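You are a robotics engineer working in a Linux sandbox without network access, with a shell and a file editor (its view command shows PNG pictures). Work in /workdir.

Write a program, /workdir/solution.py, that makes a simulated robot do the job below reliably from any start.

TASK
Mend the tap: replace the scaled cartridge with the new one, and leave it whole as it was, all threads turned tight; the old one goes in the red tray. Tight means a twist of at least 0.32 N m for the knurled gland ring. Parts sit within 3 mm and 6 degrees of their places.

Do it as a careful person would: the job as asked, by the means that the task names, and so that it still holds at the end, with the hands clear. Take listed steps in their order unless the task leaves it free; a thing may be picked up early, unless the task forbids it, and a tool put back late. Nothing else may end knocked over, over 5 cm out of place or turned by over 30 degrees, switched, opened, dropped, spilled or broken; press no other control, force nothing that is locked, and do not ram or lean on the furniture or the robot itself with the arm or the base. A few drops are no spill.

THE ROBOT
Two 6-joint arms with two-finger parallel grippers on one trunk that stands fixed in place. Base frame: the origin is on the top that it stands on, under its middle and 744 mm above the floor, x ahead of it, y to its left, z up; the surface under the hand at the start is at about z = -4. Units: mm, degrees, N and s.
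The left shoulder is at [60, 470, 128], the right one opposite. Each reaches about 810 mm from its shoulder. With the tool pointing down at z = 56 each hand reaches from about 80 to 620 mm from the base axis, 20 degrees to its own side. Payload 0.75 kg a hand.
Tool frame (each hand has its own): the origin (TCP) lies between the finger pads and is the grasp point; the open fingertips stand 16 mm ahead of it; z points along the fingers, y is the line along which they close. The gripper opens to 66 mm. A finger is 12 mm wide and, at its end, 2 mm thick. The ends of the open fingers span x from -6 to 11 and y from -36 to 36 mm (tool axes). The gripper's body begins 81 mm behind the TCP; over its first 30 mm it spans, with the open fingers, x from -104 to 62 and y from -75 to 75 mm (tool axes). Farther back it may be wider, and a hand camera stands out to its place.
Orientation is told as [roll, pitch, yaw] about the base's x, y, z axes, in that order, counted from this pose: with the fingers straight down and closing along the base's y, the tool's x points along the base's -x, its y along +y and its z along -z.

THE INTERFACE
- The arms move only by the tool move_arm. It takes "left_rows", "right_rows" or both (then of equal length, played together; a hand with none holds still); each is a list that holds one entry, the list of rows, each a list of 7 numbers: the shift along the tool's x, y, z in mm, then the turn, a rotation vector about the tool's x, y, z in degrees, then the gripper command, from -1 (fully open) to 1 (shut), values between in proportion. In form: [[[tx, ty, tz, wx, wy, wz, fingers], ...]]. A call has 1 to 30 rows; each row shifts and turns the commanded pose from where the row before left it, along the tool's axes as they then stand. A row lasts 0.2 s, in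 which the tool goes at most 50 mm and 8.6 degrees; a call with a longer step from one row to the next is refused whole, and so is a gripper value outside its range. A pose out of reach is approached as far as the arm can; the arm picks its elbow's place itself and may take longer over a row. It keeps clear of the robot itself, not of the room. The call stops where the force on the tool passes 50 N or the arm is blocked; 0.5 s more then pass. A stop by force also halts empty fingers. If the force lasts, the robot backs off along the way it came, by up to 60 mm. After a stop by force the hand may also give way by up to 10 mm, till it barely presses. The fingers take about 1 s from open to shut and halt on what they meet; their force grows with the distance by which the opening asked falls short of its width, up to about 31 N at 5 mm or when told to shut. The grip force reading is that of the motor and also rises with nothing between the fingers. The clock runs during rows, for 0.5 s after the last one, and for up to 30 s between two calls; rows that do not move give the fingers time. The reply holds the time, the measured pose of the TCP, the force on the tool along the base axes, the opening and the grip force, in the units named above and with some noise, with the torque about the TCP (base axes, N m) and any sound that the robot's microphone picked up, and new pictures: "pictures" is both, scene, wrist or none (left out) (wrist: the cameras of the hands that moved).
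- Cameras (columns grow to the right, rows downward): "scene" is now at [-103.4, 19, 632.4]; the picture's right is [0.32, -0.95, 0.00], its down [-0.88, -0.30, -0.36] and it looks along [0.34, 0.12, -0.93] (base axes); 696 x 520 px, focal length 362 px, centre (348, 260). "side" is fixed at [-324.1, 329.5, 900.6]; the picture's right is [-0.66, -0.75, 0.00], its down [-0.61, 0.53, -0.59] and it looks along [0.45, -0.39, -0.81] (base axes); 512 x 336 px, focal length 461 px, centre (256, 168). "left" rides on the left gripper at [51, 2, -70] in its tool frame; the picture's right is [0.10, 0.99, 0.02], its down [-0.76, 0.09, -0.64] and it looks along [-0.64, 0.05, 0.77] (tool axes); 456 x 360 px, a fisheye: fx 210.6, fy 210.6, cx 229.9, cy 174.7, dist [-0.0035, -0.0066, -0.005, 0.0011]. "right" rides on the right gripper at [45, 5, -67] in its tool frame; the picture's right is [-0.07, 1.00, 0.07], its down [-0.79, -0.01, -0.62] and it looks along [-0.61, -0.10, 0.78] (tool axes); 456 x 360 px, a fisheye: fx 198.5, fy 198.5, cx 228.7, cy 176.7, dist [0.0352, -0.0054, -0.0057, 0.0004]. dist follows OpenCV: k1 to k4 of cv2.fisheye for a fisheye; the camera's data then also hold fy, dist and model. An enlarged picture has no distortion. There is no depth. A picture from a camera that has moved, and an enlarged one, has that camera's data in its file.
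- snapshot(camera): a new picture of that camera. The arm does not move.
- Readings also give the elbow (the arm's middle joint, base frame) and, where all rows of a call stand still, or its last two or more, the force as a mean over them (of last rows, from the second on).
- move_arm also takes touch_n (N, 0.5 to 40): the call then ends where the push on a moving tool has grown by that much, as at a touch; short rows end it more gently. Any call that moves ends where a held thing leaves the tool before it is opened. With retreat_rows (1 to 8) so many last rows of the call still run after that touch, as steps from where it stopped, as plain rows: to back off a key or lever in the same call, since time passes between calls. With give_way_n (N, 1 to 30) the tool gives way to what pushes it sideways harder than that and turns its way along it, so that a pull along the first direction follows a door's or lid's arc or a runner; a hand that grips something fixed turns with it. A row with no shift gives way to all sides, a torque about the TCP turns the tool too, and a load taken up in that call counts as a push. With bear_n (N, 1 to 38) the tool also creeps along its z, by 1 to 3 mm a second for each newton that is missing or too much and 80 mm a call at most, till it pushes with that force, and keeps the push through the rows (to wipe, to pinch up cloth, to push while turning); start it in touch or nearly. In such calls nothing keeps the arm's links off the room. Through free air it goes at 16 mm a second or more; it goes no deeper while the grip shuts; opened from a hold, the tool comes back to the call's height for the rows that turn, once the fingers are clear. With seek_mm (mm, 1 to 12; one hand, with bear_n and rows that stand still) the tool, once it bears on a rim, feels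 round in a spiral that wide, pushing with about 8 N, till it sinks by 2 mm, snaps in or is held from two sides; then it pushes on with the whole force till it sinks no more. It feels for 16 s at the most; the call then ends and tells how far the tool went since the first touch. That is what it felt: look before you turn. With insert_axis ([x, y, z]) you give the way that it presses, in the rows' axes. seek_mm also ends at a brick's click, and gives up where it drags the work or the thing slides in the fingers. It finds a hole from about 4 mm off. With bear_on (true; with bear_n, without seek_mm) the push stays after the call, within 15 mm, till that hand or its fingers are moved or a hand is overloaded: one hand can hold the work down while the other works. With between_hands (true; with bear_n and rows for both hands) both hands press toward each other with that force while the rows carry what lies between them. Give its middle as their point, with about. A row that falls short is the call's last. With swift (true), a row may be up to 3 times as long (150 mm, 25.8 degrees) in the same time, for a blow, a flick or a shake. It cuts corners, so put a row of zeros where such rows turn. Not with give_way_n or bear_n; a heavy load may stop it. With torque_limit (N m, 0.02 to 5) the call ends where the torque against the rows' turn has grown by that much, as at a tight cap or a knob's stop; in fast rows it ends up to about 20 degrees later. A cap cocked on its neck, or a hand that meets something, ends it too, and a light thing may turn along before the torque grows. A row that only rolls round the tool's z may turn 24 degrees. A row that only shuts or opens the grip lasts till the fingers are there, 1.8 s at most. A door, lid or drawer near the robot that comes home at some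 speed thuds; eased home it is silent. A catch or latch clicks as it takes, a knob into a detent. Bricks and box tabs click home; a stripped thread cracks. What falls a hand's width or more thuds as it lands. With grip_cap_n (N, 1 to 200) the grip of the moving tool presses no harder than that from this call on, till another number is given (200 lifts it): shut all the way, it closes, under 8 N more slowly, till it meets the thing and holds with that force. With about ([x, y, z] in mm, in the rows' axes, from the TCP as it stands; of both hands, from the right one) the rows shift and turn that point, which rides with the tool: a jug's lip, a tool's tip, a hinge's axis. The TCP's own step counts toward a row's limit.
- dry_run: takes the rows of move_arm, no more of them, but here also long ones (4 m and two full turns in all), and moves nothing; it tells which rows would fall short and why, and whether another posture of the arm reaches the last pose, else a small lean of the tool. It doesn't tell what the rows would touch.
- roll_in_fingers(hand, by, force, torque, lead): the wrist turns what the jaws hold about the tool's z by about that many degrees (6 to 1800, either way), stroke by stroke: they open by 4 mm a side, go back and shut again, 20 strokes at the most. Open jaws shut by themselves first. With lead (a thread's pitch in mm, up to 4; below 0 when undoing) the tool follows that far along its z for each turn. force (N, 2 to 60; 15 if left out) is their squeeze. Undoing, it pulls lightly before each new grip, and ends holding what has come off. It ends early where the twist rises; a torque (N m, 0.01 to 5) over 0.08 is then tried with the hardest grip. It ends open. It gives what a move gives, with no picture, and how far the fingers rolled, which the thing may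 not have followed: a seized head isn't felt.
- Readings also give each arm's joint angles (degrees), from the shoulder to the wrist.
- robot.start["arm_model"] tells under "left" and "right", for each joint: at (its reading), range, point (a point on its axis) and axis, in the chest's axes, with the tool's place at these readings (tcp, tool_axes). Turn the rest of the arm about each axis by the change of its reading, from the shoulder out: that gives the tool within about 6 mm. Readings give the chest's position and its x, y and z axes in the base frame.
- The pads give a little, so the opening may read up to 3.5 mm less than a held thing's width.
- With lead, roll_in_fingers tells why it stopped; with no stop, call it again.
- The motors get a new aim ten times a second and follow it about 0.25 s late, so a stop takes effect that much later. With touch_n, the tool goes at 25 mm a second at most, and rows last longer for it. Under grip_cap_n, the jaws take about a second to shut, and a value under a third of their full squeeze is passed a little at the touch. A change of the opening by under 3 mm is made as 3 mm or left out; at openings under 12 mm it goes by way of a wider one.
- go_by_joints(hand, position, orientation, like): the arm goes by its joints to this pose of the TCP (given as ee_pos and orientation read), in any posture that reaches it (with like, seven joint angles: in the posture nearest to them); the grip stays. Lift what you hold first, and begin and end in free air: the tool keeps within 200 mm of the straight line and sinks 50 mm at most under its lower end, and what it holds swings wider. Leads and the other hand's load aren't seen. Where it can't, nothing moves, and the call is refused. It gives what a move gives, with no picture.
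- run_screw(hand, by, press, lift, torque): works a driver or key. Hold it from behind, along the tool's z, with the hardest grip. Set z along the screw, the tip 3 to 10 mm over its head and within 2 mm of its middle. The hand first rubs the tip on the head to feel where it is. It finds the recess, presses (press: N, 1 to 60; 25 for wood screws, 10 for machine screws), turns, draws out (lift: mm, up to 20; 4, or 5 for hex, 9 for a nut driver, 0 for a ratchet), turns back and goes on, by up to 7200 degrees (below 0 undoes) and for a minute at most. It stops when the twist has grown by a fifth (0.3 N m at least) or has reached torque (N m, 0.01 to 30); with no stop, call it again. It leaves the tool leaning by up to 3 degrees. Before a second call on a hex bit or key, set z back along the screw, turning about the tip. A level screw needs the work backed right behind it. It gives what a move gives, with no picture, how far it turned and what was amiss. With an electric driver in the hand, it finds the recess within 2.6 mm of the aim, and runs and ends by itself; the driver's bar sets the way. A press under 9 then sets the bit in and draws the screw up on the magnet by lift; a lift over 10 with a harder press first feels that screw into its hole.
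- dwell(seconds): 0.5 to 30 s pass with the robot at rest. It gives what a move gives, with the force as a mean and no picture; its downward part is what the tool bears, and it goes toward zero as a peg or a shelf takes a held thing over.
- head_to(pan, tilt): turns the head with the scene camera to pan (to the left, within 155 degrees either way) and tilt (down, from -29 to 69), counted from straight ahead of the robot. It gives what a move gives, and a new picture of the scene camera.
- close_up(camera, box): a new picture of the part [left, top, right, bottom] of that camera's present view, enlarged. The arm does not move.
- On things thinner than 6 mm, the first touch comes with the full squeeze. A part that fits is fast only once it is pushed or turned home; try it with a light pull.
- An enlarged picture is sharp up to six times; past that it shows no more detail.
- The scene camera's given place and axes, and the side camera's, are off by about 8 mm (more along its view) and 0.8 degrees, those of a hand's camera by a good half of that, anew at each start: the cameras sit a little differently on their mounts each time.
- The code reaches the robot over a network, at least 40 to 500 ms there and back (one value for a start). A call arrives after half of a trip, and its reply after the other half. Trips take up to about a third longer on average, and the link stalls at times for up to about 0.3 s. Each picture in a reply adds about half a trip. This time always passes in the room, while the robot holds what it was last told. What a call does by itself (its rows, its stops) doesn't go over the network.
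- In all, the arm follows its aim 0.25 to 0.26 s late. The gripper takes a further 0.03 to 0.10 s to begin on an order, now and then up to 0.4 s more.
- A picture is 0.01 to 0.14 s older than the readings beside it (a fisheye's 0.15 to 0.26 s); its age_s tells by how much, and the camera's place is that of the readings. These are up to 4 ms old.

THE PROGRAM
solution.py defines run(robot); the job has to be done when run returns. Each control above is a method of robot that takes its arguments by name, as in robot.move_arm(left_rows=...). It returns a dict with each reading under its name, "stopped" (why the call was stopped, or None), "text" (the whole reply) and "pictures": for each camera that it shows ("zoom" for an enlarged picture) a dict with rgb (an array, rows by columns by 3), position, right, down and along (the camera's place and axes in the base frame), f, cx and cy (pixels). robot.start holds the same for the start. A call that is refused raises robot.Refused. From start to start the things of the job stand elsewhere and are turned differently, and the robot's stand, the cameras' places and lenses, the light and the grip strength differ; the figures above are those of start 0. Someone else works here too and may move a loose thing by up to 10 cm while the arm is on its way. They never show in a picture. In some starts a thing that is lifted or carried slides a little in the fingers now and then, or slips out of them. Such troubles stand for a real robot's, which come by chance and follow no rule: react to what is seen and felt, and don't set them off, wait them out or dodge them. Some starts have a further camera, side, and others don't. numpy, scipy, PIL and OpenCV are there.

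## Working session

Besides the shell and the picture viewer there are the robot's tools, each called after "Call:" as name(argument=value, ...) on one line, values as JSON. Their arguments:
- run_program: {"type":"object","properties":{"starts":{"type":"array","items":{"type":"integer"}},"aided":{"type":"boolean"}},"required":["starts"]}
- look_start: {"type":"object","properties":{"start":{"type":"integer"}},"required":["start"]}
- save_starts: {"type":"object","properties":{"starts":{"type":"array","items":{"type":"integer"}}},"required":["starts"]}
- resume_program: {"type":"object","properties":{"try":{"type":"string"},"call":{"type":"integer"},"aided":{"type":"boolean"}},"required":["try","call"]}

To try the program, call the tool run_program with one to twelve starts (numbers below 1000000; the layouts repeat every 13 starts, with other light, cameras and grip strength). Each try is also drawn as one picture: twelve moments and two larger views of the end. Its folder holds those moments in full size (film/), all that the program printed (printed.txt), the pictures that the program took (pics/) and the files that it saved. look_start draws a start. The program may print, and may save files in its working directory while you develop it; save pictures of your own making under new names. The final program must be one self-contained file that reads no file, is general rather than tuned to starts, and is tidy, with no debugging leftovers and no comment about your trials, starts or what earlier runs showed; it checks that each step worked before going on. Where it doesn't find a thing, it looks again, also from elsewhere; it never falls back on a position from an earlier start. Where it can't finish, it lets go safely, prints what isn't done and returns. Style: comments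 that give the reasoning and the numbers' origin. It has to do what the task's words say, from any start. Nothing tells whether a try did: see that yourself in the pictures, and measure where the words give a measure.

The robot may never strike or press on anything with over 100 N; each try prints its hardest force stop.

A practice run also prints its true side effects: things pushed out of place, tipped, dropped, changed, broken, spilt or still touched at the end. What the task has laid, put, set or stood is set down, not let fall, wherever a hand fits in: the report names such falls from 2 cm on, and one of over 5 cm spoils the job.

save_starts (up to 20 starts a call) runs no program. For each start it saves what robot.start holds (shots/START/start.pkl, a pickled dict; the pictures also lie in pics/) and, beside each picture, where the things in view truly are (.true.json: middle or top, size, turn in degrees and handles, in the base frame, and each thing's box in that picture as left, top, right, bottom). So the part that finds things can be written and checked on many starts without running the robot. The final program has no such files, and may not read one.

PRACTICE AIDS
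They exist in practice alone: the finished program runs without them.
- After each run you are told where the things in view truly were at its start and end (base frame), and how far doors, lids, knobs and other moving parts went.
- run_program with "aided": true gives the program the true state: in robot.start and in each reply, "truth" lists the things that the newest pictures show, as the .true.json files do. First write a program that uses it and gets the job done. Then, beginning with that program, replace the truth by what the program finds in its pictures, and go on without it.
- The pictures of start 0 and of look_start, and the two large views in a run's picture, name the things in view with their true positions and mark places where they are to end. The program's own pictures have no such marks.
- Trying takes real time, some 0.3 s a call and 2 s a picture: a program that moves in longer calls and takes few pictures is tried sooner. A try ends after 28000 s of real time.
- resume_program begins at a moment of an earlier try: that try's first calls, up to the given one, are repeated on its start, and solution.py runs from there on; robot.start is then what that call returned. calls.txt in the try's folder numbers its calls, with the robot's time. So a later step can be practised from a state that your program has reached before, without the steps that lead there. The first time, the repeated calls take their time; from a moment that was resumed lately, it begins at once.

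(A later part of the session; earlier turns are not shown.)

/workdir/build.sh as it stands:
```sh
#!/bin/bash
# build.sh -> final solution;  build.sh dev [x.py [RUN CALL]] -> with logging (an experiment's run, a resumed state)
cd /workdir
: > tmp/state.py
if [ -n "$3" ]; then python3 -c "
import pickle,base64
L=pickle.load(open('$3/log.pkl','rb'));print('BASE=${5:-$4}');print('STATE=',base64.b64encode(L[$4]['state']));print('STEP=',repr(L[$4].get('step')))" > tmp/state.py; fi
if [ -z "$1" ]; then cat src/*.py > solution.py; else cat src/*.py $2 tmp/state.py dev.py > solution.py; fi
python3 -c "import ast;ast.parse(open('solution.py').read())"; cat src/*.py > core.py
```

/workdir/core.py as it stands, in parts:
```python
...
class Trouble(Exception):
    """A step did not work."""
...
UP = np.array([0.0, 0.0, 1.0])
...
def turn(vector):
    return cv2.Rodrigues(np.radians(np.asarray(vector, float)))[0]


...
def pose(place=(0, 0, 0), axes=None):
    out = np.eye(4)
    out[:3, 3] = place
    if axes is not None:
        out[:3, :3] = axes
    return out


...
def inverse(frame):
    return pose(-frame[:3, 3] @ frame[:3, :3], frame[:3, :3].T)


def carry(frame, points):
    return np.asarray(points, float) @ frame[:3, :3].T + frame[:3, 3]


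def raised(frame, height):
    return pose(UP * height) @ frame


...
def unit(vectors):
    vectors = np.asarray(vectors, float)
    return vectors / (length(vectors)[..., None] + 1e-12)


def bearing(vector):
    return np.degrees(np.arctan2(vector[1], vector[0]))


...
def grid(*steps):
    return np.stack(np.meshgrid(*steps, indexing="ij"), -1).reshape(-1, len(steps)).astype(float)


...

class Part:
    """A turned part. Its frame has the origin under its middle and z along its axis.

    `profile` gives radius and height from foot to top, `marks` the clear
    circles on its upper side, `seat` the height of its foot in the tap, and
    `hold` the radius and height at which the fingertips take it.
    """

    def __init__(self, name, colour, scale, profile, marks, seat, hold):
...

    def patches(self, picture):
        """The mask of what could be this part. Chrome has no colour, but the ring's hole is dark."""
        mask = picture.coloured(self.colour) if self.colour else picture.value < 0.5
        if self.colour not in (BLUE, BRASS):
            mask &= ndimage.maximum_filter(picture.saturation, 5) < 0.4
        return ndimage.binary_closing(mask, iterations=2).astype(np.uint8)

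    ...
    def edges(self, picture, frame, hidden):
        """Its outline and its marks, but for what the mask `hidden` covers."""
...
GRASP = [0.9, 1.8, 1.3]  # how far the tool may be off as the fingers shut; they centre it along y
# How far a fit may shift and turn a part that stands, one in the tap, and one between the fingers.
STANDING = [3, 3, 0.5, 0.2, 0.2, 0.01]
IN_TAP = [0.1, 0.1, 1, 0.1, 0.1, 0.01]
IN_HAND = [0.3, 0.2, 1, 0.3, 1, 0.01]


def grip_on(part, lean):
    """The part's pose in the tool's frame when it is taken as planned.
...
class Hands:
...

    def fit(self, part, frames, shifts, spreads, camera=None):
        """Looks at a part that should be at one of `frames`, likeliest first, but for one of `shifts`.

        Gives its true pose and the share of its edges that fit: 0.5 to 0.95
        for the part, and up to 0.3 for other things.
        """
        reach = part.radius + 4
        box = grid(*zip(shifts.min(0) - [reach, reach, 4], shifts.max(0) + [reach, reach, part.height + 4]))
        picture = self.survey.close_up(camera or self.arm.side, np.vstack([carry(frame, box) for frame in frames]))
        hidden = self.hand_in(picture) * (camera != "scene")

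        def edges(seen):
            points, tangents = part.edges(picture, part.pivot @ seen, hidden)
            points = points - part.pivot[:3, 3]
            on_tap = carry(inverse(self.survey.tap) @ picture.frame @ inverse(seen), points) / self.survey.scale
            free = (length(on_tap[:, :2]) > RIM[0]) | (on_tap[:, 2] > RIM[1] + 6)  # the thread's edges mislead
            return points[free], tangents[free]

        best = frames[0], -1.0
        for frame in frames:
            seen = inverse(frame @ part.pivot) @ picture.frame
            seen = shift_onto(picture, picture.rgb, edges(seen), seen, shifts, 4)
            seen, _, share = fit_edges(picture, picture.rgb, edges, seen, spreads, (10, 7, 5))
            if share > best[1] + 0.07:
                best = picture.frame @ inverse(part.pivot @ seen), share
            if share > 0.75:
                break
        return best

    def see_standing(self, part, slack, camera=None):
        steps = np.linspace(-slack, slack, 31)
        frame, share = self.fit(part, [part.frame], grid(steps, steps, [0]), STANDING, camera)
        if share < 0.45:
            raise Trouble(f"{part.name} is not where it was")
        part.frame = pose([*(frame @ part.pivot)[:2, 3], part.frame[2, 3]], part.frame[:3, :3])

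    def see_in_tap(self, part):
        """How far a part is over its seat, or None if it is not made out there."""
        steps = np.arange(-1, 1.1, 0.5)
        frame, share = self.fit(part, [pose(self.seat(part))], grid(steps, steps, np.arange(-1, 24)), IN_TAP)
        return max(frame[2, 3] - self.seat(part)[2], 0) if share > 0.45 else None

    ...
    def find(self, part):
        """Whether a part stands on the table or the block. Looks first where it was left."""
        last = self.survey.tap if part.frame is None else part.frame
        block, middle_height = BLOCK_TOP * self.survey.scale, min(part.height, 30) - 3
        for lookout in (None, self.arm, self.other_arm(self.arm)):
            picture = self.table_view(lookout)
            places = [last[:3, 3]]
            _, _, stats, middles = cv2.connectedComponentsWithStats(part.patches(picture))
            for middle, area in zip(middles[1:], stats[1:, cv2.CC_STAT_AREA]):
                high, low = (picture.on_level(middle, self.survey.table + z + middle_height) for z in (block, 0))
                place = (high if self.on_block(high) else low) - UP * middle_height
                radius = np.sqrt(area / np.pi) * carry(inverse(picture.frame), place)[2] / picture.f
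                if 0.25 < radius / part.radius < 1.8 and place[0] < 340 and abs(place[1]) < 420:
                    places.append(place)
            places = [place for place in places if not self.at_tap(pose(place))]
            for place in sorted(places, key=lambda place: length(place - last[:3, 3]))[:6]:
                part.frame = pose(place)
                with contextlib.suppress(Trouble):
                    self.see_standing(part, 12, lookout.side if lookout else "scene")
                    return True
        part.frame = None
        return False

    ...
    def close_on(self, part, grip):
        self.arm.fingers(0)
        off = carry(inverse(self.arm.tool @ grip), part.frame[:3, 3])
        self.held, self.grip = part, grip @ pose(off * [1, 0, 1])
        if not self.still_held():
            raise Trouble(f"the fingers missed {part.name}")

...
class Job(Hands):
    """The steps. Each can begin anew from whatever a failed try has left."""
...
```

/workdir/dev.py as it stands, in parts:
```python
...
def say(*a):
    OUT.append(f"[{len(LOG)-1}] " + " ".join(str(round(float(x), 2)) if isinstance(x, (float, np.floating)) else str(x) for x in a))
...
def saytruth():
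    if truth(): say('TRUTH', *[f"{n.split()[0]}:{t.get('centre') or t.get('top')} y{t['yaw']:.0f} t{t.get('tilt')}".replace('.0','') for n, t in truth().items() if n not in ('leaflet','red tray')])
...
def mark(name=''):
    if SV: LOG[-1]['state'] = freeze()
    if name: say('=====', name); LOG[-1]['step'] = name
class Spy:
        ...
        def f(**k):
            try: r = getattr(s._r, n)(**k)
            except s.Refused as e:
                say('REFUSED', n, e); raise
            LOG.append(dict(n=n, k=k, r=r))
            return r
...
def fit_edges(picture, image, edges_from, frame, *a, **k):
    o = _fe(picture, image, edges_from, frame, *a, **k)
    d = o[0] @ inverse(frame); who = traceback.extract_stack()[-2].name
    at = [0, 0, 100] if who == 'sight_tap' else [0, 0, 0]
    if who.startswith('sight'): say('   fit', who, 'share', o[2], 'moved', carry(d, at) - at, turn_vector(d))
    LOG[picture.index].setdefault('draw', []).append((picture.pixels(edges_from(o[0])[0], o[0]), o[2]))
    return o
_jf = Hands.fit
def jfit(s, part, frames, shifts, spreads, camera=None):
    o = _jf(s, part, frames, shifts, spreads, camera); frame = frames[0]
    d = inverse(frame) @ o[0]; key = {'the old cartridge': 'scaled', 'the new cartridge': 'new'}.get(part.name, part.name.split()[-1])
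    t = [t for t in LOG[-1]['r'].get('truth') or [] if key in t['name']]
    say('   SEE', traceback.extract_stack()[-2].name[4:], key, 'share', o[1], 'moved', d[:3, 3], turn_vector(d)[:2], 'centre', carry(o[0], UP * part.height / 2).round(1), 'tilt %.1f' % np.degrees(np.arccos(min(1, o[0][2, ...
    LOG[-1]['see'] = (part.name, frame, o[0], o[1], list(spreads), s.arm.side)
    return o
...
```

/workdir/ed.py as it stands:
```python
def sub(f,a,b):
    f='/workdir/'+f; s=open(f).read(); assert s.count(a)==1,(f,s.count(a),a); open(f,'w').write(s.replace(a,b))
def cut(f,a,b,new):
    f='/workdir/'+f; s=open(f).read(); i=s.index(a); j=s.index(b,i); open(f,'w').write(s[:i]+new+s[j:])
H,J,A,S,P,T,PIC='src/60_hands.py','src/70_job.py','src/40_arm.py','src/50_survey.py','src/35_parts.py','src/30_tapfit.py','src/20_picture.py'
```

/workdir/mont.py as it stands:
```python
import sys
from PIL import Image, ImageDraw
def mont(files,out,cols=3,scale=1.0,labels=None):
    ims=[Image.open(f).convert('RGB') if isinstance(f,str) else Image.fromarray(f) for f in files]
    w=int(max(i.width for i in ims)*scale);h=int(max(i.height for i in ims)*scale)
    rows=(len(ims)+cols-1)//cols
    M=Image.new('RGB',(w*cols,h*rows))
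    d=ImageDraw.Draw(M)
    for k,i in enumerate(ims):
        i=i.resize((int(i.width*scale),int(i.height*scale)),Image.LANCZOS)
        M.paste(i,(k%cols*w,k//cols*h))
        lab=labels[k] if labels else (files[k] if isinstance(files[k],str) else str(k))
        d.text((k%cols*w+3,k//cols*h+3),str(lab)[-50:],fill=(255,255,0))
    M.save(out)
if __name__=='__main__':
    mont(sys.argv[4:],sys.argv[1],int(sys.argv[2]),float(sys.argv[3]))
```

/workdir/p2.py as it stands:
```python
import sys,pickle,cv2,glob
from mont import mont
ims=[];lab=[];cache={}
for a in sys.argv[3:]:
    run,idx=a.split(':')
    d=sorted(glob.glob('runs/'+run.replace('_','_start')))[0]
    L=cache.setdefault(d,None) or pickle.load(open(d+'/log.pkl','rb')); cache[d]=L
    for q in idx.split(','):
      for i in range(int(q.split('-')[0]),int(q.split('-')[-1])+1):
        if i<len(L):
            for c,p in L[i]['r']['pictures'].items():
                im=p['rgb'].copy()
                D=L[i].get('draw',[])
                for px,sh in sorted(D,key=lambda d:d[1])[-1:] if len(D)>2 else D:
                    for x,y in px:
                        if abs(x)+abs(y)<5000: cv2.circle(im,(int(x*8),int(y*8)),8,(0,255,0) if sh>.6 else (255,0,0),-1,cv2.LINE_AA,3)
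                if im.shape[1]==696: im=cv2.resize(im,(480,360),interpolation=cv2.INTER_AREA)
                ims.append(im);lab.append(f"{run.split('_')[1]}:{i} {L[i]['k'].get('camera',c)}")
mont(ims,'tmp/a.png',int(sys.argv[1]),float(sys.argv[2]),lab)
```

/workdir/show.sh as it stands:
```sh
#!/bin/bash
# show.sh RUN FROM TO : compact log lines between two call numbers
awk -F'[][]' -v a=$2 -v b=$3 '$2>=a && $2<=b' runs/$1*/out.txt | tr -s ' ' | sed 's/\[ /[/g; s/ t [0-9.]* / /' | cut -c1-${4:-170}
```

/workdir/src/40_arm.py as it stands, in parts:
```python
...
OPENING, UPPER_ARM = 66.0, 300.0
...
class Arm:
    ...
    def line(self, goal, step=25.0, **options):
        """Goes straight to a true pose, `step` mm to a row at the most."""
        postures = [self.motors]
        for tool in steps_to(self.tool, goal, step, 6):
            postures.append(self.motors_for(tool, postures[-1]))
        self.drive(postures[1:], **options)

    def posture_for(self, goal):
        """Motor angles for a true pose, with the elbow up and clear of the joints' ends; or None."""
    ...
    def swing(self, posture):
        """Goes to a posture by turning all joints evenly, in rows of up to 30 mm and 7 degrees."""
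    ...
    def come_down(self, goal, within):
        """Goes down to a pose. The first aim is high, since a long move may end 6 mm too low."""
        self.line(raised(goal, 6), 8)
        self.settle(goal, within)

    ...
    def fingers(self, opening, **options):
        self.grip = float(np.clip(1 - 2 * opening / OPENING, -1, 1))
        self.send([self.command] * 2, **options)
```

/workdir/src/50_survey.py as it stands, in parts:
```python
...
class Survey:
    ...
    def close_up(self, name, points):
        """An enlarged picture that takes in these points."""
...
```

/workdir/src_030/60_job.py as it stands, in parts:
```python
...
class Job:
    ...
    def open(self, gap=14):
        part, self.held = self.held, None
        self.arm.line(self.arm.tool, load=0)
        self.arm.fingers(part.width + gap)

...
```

```bash
cd /workdir && ./show.sh 033_start125 222 240 175; echo; ./show.sh 033_start127 268 282 175; echo; ./show.sh 033_start129 236 243 175; echo; ./show.sh 033_start132 216 223 175; echo; ./show.sh 033_start122 174 183 175
```

```text
[222] SEE standing scaled share 0.76 moved [0.15 0.5 0.91] [0.22 -0.19] centre [149.3 -32.6 52.8] tilt 0.3 ([153.0, -32.0, 50.0], 0)
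[223] l [148.2 -34.7 79. ] [-0. 0.2 -149.9] F [1.8 -3.1 6. ] Tz 0.01 w 40.0 0.1
[224] l [148.5 -36.1 75.4] [0.4 0.1 -149.9] F [0.5 -1.9 4.9] Tz 0.01 w 40.0 0.2
[225] l [146.4 -34.6 71. ] [-0. -0.3 -149.7] F [1.3 -8.2 3.5] Tz 0.0 w 40.0 0.2
[226] l [146.9 -32.9 71.1] [-0.3 0.1 -149.9] F [0.9 7.7 -1.9] Tz 0.02 w 40.0 0.1
[227] SEE standing scaled share 0.73 moved [0.66 -0.21 0.85] [0.12 -0.16] centre [148.7 -32.6 52.7] tilt 0.2 ([153.0, -32.0, 50.0], 0)
[228] l [147.8 -32.9 71.2] [-0.2 0.3 -149.9] F [0.9 0.1 0. ] Tz -0.02 w 17.2 32.9
[229] l [147.9 -34.4 83.1] [-0.5 0.4 -149.9] F [-1.5 12. -5.4] Tz -0.04 w 17.2 32.7
[230] SEE held scaled share 0.71 moved [0.92 0.57 0.17] [0.46 -0.59] centre [148.1 -34.5 63.9] tilt 0.2 ([153.0, -34.0, 62.0], 0)
[231] l [147.9 -35.1 127.7] [-1.7 0.7 -150. ] F [0.9 -9.4 3.3] Tz 0.05 w 0.0 25.4 stopped in row 6 (left hand): the held thing left the tool; the commanded pose is now the mea
[231] TROUBLE stopped in row 6 (left hand): the held thing left the tool; the commanded pose is now the measured one ['bin_old', 'fetch', 'pick_up', 'rise']
[231] TRUTH scaled:[150, 109, 8] y173 t82 blue:[63, -249, 5] y-46 t0 knurled:[-6, -147, 1] y-180 t0 new:[141, -292, 24] y-99 t0
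[232] l [148.3 -35.5 127.7] [-1.6 0.8 -150. ] F [-0.4 6. -5.8] Tz 0.04 w 0.0 25.6
[233] l [147.9 -35.5 127.7] [-1.6 0.7 -150. ] F [-0.6 3.8 -3.8] Tz 0.0 w 31.9 0.1
[234] l [148.3 -34.5 186.6] [-1. 0.4 -150. ] F [-1.5 16.2 -8.1] Tz -0.06 w 31.9 0.2
[234] ===== bin_old
[235] l [265.3 396.8 333.3] [-1.3 -1.3 -20. ] F [-9.5 1.3 -9.2] Tz 0.04 w 31.9 0.1
[238] SEE standing scaled share 0.18 moved [-2.68 -2.4 0.12] [-0.16 -0.05] centre [134.6 94.6 27.3] tilt 0.2 ([150.0, 109.0, 8.0], 82)
[239] SEE standing scaled share 0.2 moved [-4.4 -10.84 0.04] [0.39 -0.11] centre [134.1 111.6 27.2] tilt 0.4 ([150.0, 109.0, 8.0], 82)
[240] l [106.6 181.2 266.3] [0.1 8.4 -79.8] F [-2.5 10.1 -5. ] Tz -0.01 w 31.9 0.0

[268] r [95.1 -253.5 48.9] [-0.3 -0.2 80.3] F [0.3 1.9 8.2] Tz -0.02 w 40.1 0.1
[269] SEE standing new share 0.8 moved [0.58 -0.16 -2.03] [-0.01 -0.29] centre [95.4 -255.6 26. ] tilt 0.3 ([98.0, -253.0, 26.0], 0)
[270] r [95.2 -253.8 48.4] [0.1 -0.1 80.4] F [-1.7 0.7 6.5] Tz 0.05 w 17.3 33.0
[271] r [95.6 -255. 59.7] [0. 0. 80.4] F [1. -1.5 -10.9] Tz -0.05 w 17.3 33.5
[272] SEE held new share 0.83 moved [0.66 -0.6 -2.12] [-0.63 -0.76] centre [95.6 -256.6 37.2] tilt 0.9 ([98.0, -254.0, 37.0], 1)
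[273] r [95.7 -255.3 123.7] [0. -0.2 80.5] F [0.2 -1.4 -2.1] Tz -0.01 w 0.0 25.6 stopped in row 6 (right hand): the held thing left the tool; the commanded pose is now the mea
[273] TROUBLE stopped in row 6 (right hand): the held thing left the tool; the commanded pose is now the measured one ['insert_new', 'bring', 'fetch', 'pick_up']
[273] TRUTH scaled:[121, 223, 30] y-89 t0 blue:[195, -226, 7] y-137 t0 knurled:[26, -195, 3] y169 t0 new:[171, -258, 10] y-85 t82
[274] r [96. -255.2 123.6] [0.2 -0.2 80.6] F [-2.1 -0.6 -1.1] Tz 0.03 w 0.0 26.3
[275] r [95.7 -254.5 123.5] [0. -0.4 80.6] F [0. 2.9 -1.7] Tz -0.03 w 31.9 0.1
[276] r [96. -254.9 182.7] [-0. -1. 80.3] F [0.7 -0.3 -8.9] Tz -0.02 w 31.9 0.1
[276] ===== insert_new
[277] r [277.5 -390.8 329.3] [0.6 -0.2 19.8] F [-9.1 -1.4 -12.4] Tz -0.11 w 31.9 0.0
[279] SEE standing new share 0.23 moved [-9.97 4.64 0.41] [-0.11 0.09] centre [150.5 -250.3 28.5] tilt 0.1 ([171.0, -258.0, 10.0], 82)
[280] SEE standing new share 0.16 moved [0.41 7.95 0.34] [0.65 0.3 ] centre [306.6 34.1 28.4] tilt 0.7 ([171.0, -258.0, 10.0], 82)
[281] r [109.1 -180.4 261.1] [-0. 9.4 80.3] F [-2.9 -12.1 -6.6] Tz -0.01 w 31.9 0.0

[236] r [132.3 -342.7 53.5] [-0.1 -0.3 60.2] F [0.6 -2.4 7.8] Tz 0.04 w 41.0 0.0
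[237] SEE standing new share 0.78 moved [0.09 -0.44 -0.91] [-0.08 -0.26] centre [130.7 -345.7 31.2] tilt 0.3 ([127.0, -345.0, 32.0], 0)
[238] r [131.7 -343.2 52.3] [-0.1 0.2 60.3] F [1.8 2.2 4.7] Tz 0.02 w 18.2 32.9
[239] r [131.8 -343.3 63.4] [0. -0. 60.4] F [2.9 2.4 -11.6] Tz -0.03 w 18.2 32.7
[240] SEE held new share 0.87 moved [0.63 -0.22 -0.13] [-0.29 -1.7 ] centre [130.4 -345.8 43.1] tilt 1.8 ([127.0, -345.0, 43.0], 0)
[241] r [131.2 -344.2 170.4] [-0. -0.1 60.4] F [-1.1 1. 1.2] Tz -0.03 w 0.0 19.7 stopped in row 10 (right hand): the held thing left the tool; the commanded pose is now the me
[241] TROUBLE stopped in row 10 (right hand): the held thing left the tool; the commanded pose is now the measured one ['insert_new', 'bring', 'fetch', 'pick_up']
[241] TRUTH scaled:[124, 155, 36] y-59 t0 blue:[174, -252, 12] y-142 t0 knurled:[64, -246, 8] y18 t0 new:[169, -369, 15] y-115 t82
[242] r [130.1 -343. 170.3] [-0. -0.2 60.3] F [3.6 1.4 0. ] Tz 0.05 w 0.0 18.7
[243] r [129.9 -342.6 170.3] [-0. -0.2 60.3] F [3.4 3.2 1.5] Tz 0.02 w 33.1 0.0

[216] l [158.5 1.2 68.5] [-0. -0.2 -147.6] F [1.3 -9.4 3.3] Tz -0.02 w 41.0 0.0
[217] SEE standing scaled share 0.72 moved [0.35 0.06 -0.45] [0.24 -0.48] centre [160. 3.4 47.4] tilt 0.5 ([157.0, 2.0, 48.0], 0)
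[218] l [158.6 1.2 67.8] [0.1 -0.2 -147.6] F [3.3 -9.7 3.2] Tz -0.02 w 17.9 32.7
[219] l [158.5 2. 72.1] [-0.6 0. -147.7] F [-0.2 1. -7.9] Tz 0.06 w 17.9 33.1
[220] SEE held scaled share 0.78 moved [1.12 -0.68 0.16] [-1.09 -1.32] centre [160.3 3.5 52.3] tilt 2.1 ([157.0, 2.0, 53.0], 2)
[221] l [159.1 2.1 135.8] [-1.1 0.2 -147.7] F [3.7 -11.1 3.9] Tz -0.04 w 0.0 19.6 stopped in row 7 (left hand): the held thing left the tool; the commanded pose is now the mea
[221] TROUBLE stopped in row 7 (left hand): the held thing left the tool; the commanded pose is now the measured one ['bin_old', 'fetch', 'pick_up', 'rise']
[221] TRUTH scaled:[182, 69, 6] y-3 t82 blue:[98, -221, 2] y-148 t0 knurled:[25, -161, -2] y46 t0 new:[158, -313, 22] y-94 t0
[222] l [159.1 2.1 135.7] [-1.1 0.2 -147.7] F [-0.6 1.1 -6.6] Tz -0.03 w 0.0 19.4
[223] l [159.1 2.4 136.3] [-1.2 0.3 -147.7] F [-1.4 2.4 -7.6] Tz -0.05 w 33.0 0.1

[174] r [117. -20. 144.7] [-0. -0.6 82.8] F [-2.6 -10.8 -6.4] Tz -0.02 w 17.8 32.5
[175] r [117.5 -19.1 145.6] [-0. 0. 82.7] F [-3.4 -17.9 -6.6] Tz -0.01 w 17.8 33.7
[176] r [116.8 -18.8 147.4] [0.2 0. 82.7] F [-1.3 -9.9 -8.2] Tz -0.06 w 17.8 32.7
[177] r [117.1 -18.8 149. ] [-0. 0.1 82.8] F [-1.2 -8. -7.5] Tz -0.02 w 17.8 33.0
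[178] r [116.5 -17.9 151.1] [0.3 -0.1 82.7] F [-1.7 -6.1 -7.5] Tz -0.03 w 17.8 32.9
[179] r [116.9 -17.8 174.7] [0.2 0.5 82.6] F [-1. -3. -8.6] Tz -0.01 w 17.8 33.3
[180] SEE held scaled share 0.5 moved [3.38 0.88 -0.37] [0.67 -4.88] centre [115.9 -21. 155.9] tilt 4.5 ([121.0, -19.0, 154.0], 6)
[180] TROUBLE the right hand finds no way for the old cartridge ['bin_old', 'fetch', 'set_down', 'go_over']
[180] TRUTH scaled:[121, -19, 154] y-108 t6 blue:[148, -155, 5] y-142 t0 knurled:[55, -143, 1] y6 t0 new:[36, -243, 24] y-102 t0
[180] ===== bin_old
[181] r [269.8 -394.3 331.9] [-0.1 -0.5 20.1] F [8.5 3.5 8.3] Tz -0.03 w 17.8 32.6
[182] TROUBLE the right hand finds no way for the old cartridge ['bin_old', 'fetch', 'set_down', 'go_over']
[182] TRUTH scaled:[266, -395, 311] y-171 t7 blue:[148, -155, 5] y-142 t0 knurled:[55, -143, 1] y6 t0 new:[36, -243, 24] y-102 t0
[182] ===== bin_old
[183] TROUBLE the right hand finds no way for the old cartridge ['bin_old', 'fetch', 'set_down', 'go_over']
[183] TRUTH scaled:[266, -395, 311] y-171 t7 blue:[148, -155, 5] y-142 t0 knurled:[55, -143, 1] y6 t0 new:[36, -243, 24] y-102 t0
[183] ===== withdraw
```

```bash
cd /workdir && rm -f tmp/a.png; python3 p2.py 4 0.8 033_125:237,238,241 033_127:278,279,282 033_129:246-250 033_132:227-231
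```

```text
(no output)
```

View /workdir/tmp/a.png

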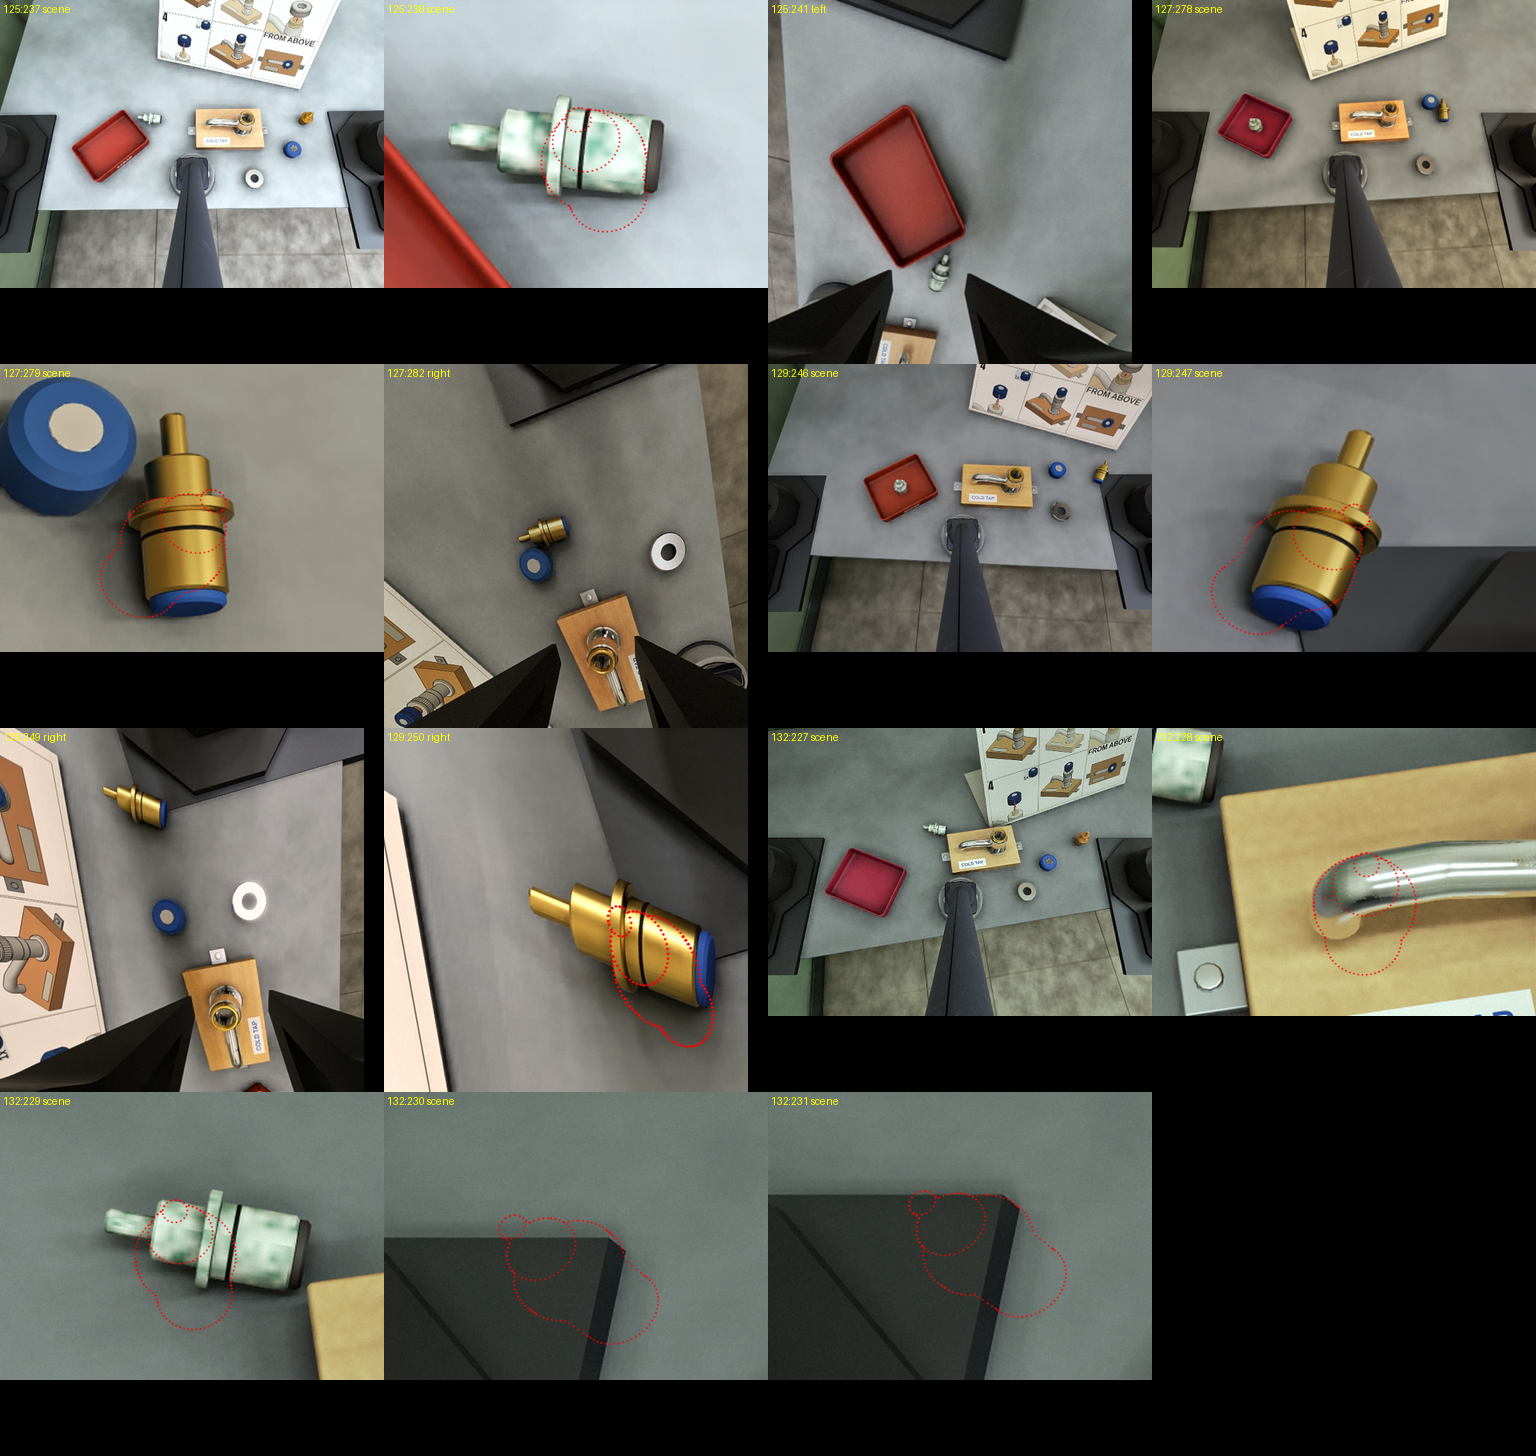

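```bash
cd /workdir && grep -h "SEE standing" runs/033_start{125,127,129,132}/out.txt | awk '$6>0.4 && /82\)/' | tr -s ' ' | cut -c1-150; python3 - <<'E'
from ed import *
sub(P,'''    def patches(self''','''    def rests_at(self, place):
        """Its frames when at rest there: it stands, or, if it is tall, may have toppled any way."""
        yaws = range(0, 360, 15) if self.height > 2 * self.radius else ()
        return [pose(place)] + [pose(place + UP * self.radius, turn(UP * yaw) @ turn([0, TOPPLED, 0]))
                                @ pose(-UP * self.height / 2) for yaw in yaws]

    def lies(self):
        return self.frame[2, 2] < 0.5

    def patches(self''')
sub(P,'''class Part:''','''TOPPLED = 82.0  # the tilt of a cartridge that lies on its foot and its flange


class Part:''')
sub(H,'''a part that stands, one in the tap, and one between the fingers.
STANDING = [3, 3, 0.5, 0.2, 0.2, 0.01]
IN_TAP = [0.1, 0.1, 1, 0.1, 0.1, 0.01]
IN_HAND = [0.3, 0.2, 1, 0.3, 1, 0.01]
''','''a part, in its own axes.
STANDING = [3, 3, 0.5, 0.2, 0.2, 0.01]
LYING = [0.5, 3, 3, 6, 0.2, 0.01]
IN_TAP = [0.1, 0.1, 1, 0.1, 0.1, 0.01]
IN_HAND = [0.3, 0.2, 1, 0.3, 1, 0.01]
''')
sub(H,'''        box = grid(*zip(shifts.min(0) - [reach, reach, 4], shifts.max(0) + [reach, reach, part.height + 4]))
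        picture = self.survey.close_up(camera or self.arm.side, np.vstack([carry(frame, box) for frame in frames]))
''','''        box = grid([-reach, reach], [-reach, reach], [-4, part.height + 4])
        room = [carry(frame, box) + shift for frame in frames for shift in grid(*zip(shifts.min(0), shifts.max(0)))]
        picture = self.survey.close_up(camera or self.arm.side, np.vstack(room))
''')
sub(H,'''edges(seen), seen, shifts, 4)
            seen, _, share = fit_edges(picture, picture.rgb, edges, seen, spreads, (10, 7, 5))
''','''edges(seen), seen, shifts @ frame[:3, :3], 4)
            freedom = spreads or (STANDING if frame[2, 2] > 0.5 else LYING)
            seen, _, share = fit_edges(picture, picture.rgb, edges, seen, freedom, (10, 7, 5))
''')
sub(H,"def fit(self, part, frames, shifts, spreads, camera=None)","def fit(self, part, frames, shifts, spreads=None, camera=None)")
cut(H,'    def see_standing','    def see_in_tap','''    def see_loose(self, part, slack, camera=None, frames=None):
        """Finds a part on the table or the block, up to `slack` mm from its frame or from one of `frames`."""
        steps, frames = np.linspace(-slack, slack, 31), frames or [part.frame]
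        seen, share = self.fit(part, frames, grid(steps, steps, [0]), camera=camera)
        if share < 0.5:
            raise Trouble(f"{part.name} is not where it was")
        # Its height and tilt are known better than they are seen.
        part.frame = max(frames, key=lambda frame: frame[:3, 2] @ seen[:3, 2])
        if part.lies():
            part.frame = pose(axes=turn(UP * (bearing(seen[:3, 2]) - bearing(part.frame[:3, 2])))) @ part.frame
        part.frame = pose(((seen - part.frame) @ part.pivot)[:3, 3] * [1, 1, 0]) @ part.frame

''')
sub(H,'''                part.frame = pose(place)
                with contextlib.suppress(Trouble):
                    self.see_standing(part, 12, lookout.side if lookout else "scene")
''','''                with contextlib.suppress(Trouble):
                    self.see_loose(part, 15, lookout.side if lookout else "scene", part.rests_at(place))
''')
s=open(H).read().replace('see_standing','see_loose');open(H,'w').write(s)
sub(H,"min(part.height, 30) - 3","min(part.height - 3, 20)")
sub('dev.py',"def jfit(s, part, frames, shifts, spreads, camera=None)","def jfit(s, part, frames, shifts, spreads=None, camera=None)")
sub('dev.py',"list(spreads)","list(spreads or STANDING)")
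sub('dev.py',"; frame = frames[0]","; frame = max(frames, key=lambda f: f[:3, 2] @ o[0][:3, 2]) if not spreads else frames[0]")
E
cat > x.py <<'E'
def run(robot):
    job = Job(robot); part = job.new; arm = job.arm
    job.find(part)
    grip = grip_on(part, -TOPPLED)
    arm.fingers(OPENING)
    tool = part.frame @ inverse(grip)
    p = arm.posture_for(raised(tool, 150))
    if p is None:
        grip = pose(axes=turn(UP*180)) @ pose([-5,0,0]) @ grip; tool = part.frame @ inverse(grip); p = arm.posture_for(raised(tool, 150))
    say('posture', p)
    arm.swing(p)
    arm.line(raised(part.frame @ inverse(grip), 65), 20)
    job.see_loose(part, 12)
    arm.fingers(part.width + 10)
    arm.line(raised(part.frame @ inverse(grip), 28), 10)
    job.see_loose(part, 5)
    arm.come_down(part.frame @ inverse(grip), GRASP)
    job.see_loose(part, 4)
    mark('x')
    arm.fingers(0, grip_cap_n=1)
    job.close_on(part, grip)
    t0 = arm.tool; d = unit(part.frame[:3, 2] * [1, 1, 0])
    for a in (55, 40, 25, 10, 0):
        R = 41.5; a0 = np.radians(66); a = np.radians(a)
        arm.line(pose(d * R * (np.sin(a) - np.sin(a0)) + UP * R * (np.cos(a) - np.cos(a0))) @ t0, 4)
        job.survey.close_up('scene', arm.tool[:3, 3] + grid(*[[-70, 70]] * 3)); saytruth()
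    arm.line(raised(arm.tool, 8), 4)
    job.survey.close_up(arm.side, arm.tool[:3, 3] + grid(*[[-50, 50]] * 3)); saytruth()
E
./build.sh dev x.py runs/033_start127 276
```

```text
(no output)
```

Call:
resume_program(try="033_start127", call=276, aided=true)

```text
start 127: the program ran to its end; ended at 481 s after 15 calls; force stops 1, the hardest at 53 N; side effects: cw tap head is still touched; picture: runs/034_start127/film.png
truly, at the start (base frame, mm): new cartridge middle [98.0, -253.0, 26.0], turned -66.0 degrees; knurled gland ring middle [139.0, -104.0, 92.0], turned -123.0 degrees; blue tap knob middle [139.0, -104.0, 122.0], turned -86.0 degrees; red tray top [125.0, 226.0, -1.0], turned -115.0 degrees; leaflet middle [437.0, -69.0, 131.0], turned -69.0 degrees
truly, at the end (base frame, mm): new cartridge middle [171.0, -257.0, 10.0], turned -85.0 degrees; knurled gland ring middle [26.0, -195.0, 3.0], turned 169.0 degrees; blue tap knob middle [196.0, -224.0, 7.0], turned -138.0 degrees; scaled cartridge middle [121.0, 223.0, 30.0], turned -89.0 degrees; red tray top [125.0, 226.0, -1.0], turned -115.0 degrees; leaflet middle [437.0, -69.0, 131.0], turned -69.0 degrees; red tray middle [125.0, 226.0, 11.0], turned -115.0 degrees
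 row 4 (right hand): the force on the tool passed its limit at 53 N (the readings are from after the stop); the commanded pose is now the measured one []
```

```bash
cd /workdir && ./show.sh 034 276 400 170 | sed 's/TRUTH.*new/TRUTH new/'; rm -f tmp/a.png; python3 p2.py 4 0.7 034_127:277-330
```

```text
[277] r [276.6 -391. 329.6] [0.7 -0.3 19.9] F [-8.1 -4.4 -12.6] Tz 0.05 w 31.9 0.1
[279] SEE loose new share 0.67 moved [-0.45 -1.75 4.23] [0.67 0.24] centre [167.8 -260.2 13.7] tilt 82.2 ([171.0, -258.0, 10.0], 82)
[280] r [276.5 -390.7 329.6] [0.6 -0.3 19.9] F [0.6 -1.9 -1.9] Tz 0.04 w 65.9 0.1
[280] posture [59.55 -21.07 121.4 1.94 78.91 61.67]
[281] r [179.9 -258.5 176.7] [0.4 -0.3 -0.1] F [3.2 7.1 4.7] Tz 0.05 w 65.9 0.1
[282] r [179.8 -258.9 93.1] [0.4 -0.1 -0.5] F [-0.1 2. 7.8] Tz 0.07 w 65.9 0.1
[283] SEE loose new share 0.69 moved [-1.8 -0.21 -1.86] [0.19 0.02] centre [165.7 -260.4 14.3] tilt 82.0 ([171.0, -258.0, 10.0], 82)
[284] r [179.9 -259.1 92.4] [0.3 -0.1 -0.5] F [-1.6 0.7 6.4] Tz -0.05 w 27.9 0.1
[285] r [178.1 -259.9 55.1] [0.3 -0.1 -0.9] F [0.9 1.5 8.8] Tz 0.09 w 27.9 0.1
[286] SEE loose new share 0.6 moved [-0.94 0.17 -0.38] [-0.03 -0.13] centre [165.2 -260.2 13.8] tilt 81.9 ([171.0, -258.0, 10.0], 82)
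[287] r [176.8 -260.1 32.7] [0.2 0. -0.9] F [1. 1.3 12. ] Tz 0.06 w 27.7 0.1
[288] r [177.3 -257.8 31.2] [0.8 -0.3 -0.8] F [0.7 -1.7 33.4] Tz 0.21 w 26.4 0.1
[289] r [177.4 -257.5 31. ] [0.9 -0.4 -0.7] F [-0.2 -4. 39.5] Tz 0.1 w 26.2 0.1
[290] r [177.4 -257.3 31. ] [1. -0.6 -0.5] F [-2.1 -7.3 47. ] Tz 0.15 w 26.2 0.0
[291] r [178. -257.1 31.1] [1.1 -0.7 -0.4] F [1.1 -0.7 4. ] Tz 0.01 w 27.6 0.2 stopped in row 4 (right hand): the force on the tool passed its limit at 53 N (the readings
[291] Traceback (most recent call last):
[291] survey [135.85 -107.43 -2. ] 97.58 [-5.82 18.83 14. 0.41 -0.66 -0.53] [1.16 -4.09 6.51 0.33 -0.05 -0.06] [0.9 -0.38 -0.27 -3.1 0.61 0.88] [2. -7.58 -0.14 -0.17 -0.1
[291] cpu 1.1
```

View /workdir/tmp/a.png

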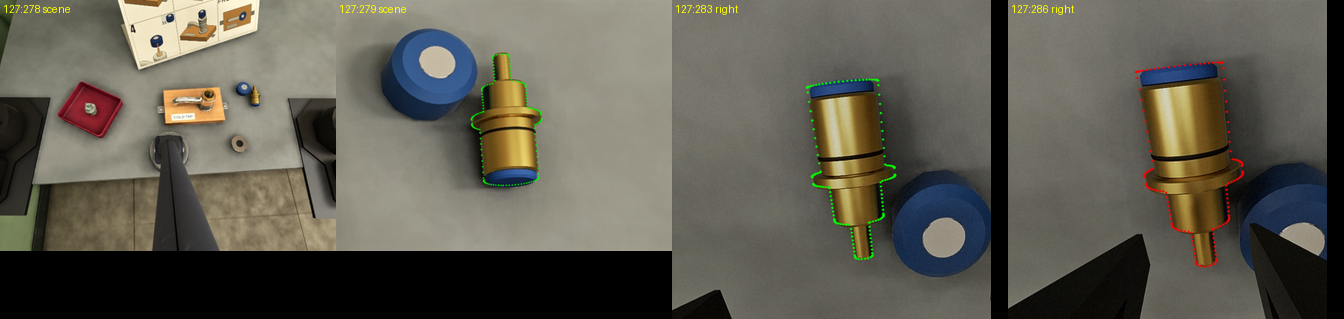

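```bash
cd /workdir && cat > x.py <<'E'
def run(robot):
    job = Job(robot); part = job.new; arm = job.arm
    job.find(part)
    grip = grip_on(part, -TOPPLED) @ pose(-UP * 16)
    arm.fingers(OPENING)
    tool = part.frame @ inverse(grip)
    p = arm.posture_for(raised(tool, 150))
    arm.swing(p)
    arm.line(raised(part.frame @ inverse(grip), 65), 20)
    job.see_loose(part, 12)
    arm.line(raised(part.frame @ inverse(grip), 28), 10)
    job.see_loose(part, 5)
    arm.fingers(15)
    arm.come_down(part.frame @ inverse(grip), GRASP)
    job.see_loose(part, 4)
    mark('x')
    arm.fingers(0, grip_cap_n=1)
    arm.fingers(0, grip_cap_n=1)
    t0 = arm.tool; d = unit(part.frame[:3, 2] * [1, 1, 0])
    for a in (55, 40, 25, 10, 0):
        R = 56; a0 = np.radians(70); a = np.radians(a)
        arm.line(pose(d * R * (np.sin(a) - np.sin(a0)) + UP * R * (np.cos(a) - np.cos(a0))) @ t0, 4, load=0)
        job.survey.close_up('scene', arm.tool[:3, 3] + grid(*[[-70, 70]] * 3)); saytruth()
    arm.line(raised(arm.tool, 8), 4)
    job.survey.close_up(arm.side, arm.tool[:3, 3] + grid(*[[-50, 50]] * 3)); saytruth()
E
./build.sh dev x.py runs/033_start127 276
```

```text
(no output)
```

Call:
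resume_program(try="033_start127", call=276, aided=true)

```text
start 127: the program ran to its end; ended at 492 s after 27 calls; force stops 0; side effects: cw cartridge is still touched; picture: runs/035_start127/film.png
truly, at the start (base frame, mm): new cartridge middle [98.0, -253.0, 26.0], turned -66.0 degrees; knurled gland ring middle [139.0, -104.0, 92.0], turned -123.0 degrees; blue tap knob middle [139.0, -104.0, 122.0], turned -86.0 degrees; red tray top [125.0, 226.0, -1.0], turned -115.0 degrees; leaflet middle [437.0, -69.0, 131.0], turned -69.0 degrees
truly, at the end (base frame, mm): new cartridge middle [140.0, -257.0, 30.0], turned -59.0 degrees; knurled gland ring middle [26.0, -195.0, 3.0], turned 169.0 degrees; blue tap knob middle [195.0, -226.0, 7.0], turned -137.0 degrees; scaled cartridge middle [121.0, 223.0, 30.0], turned -89.0 degrees; red tray top [125.0, 226.0, -1.0], turned -115.0 degrees; leaflet middle [437.0, -69.0, 131.0], turned -69.0 degrees; red tray middle [125.0, 226.0, 11.0], turned -115.0 degrees
```

```bash
cd /workdir && ./show.sh 035 284 400 170 | sed 's/TRUTH.*new/TRUTH new/'; rm -f tmp/a.png; python3 p2.py 4 0.7 035_127:287-330
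```

```text
[284] r [194.2 -259.6 56.9] [0.4 -0.1 -1. ] F [2.6 1.1 6.6] Tz -0.01 w 65.9 0.1
[285] SEE loose new share 0.63 moved [-0.57 0.25 -0.05] [-0.16 0.15] centre [166.2 -260.2 13.3] tilt 82.2 ([171.0, -258.0, 10.0], 82)
[286] r [193.9 -260. 56.5] [0.3 -0. -1. ] F [-0.1 1.7 7.1] Tz -0.03 w 15.6 0.0
[287] r [193.4 -261. 34.3] [0.3 -0.1 -0.8] F [2.4 3.1 7. ] Tz 0.06 w 15.6 0.2
[288] r [193.2 -260.4 27.8] [0. 0.1 -0.9] F [3.2 1.7 8.3] Tz 0.08 w 15.6 0.0
[289] SEE loose new share 0.67 moved [1.03 0.43 -0.21] [-0.97 0.09] centre [166.2 -259.3 11.7] tilt 82.1 ([171.0, -257.0, 10.0], 82)
[289] ===== x
[290] r [193.1 -260.4 27.5] [0. 0.1 -0.9] F [2.3 0.9 7.1] Tz 0.0 w 7.2 0.9
[291] r [193.1 -260.4 27.5] [0. 0.1 -0.9] F [2.9 1.1 8.1] Tz 0.02 w 7.2 1.2
[292] r [186.6 -259.3 39.1] [-0.2 0.4 -1. ] F [1.1 -1.4 -10.7] Tz 0.09 w 7.2 1.5
[293] TRUTH new:[166, -256, 15] y-79 t70
[294] r [175.7 -260.7 50. ] [-0.4 0.3 -1.1] F [5.9 10. -4. ] Tz -0.05 w 7.2 1.0
[295] TRUTH new:[158, -258, 20] y-71 t56
[296] r [163.7 -260.7 57.8] [-0.2 0.1 -1.2] F [6.2 9.6 -3.6] Tz -0.05 w 7.2 1.2
[297] TRUTH new:[149, -257, 24] y-66 t44
[298] r [150.4 -260.4 62.7] [-0.1 0.1 -1.3] F [6.8 11.2 -3.2] Tz 0.05 w 7.2 1.3
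[299] TRUTH new:[139, -257, 26] y-63 t34
[300] r [141.1 -260.1 63.9] [0.1 0.1 -1.2] F [6.8 9.7 -1.9] Tz 0.01 w 7.2 1.3
[301] TRUTH new:[132, -257, 27] y-62 t30
[302] r [141.1 -259.5 71.6] [-0.1 0.1 -1.4] F [0. 0. -11.4] Tz 0.01 w 7.2 1.3
[303] TRUTH new:[140, -257, 30] y-59 t11
[303] survey [135.85 -107.43 -2. ] 97.58 [-5.82 18.83 14. 0.41 -0.66 -0.53] [1.16 -4.09 6.51 0.33 -0.05 -0.06] [0.9 -0.38 -0.27 -3.1 0.61 0.88] [2. -7.58 -0.14 -0.17 -0.1
[303] cpu 1.42
```

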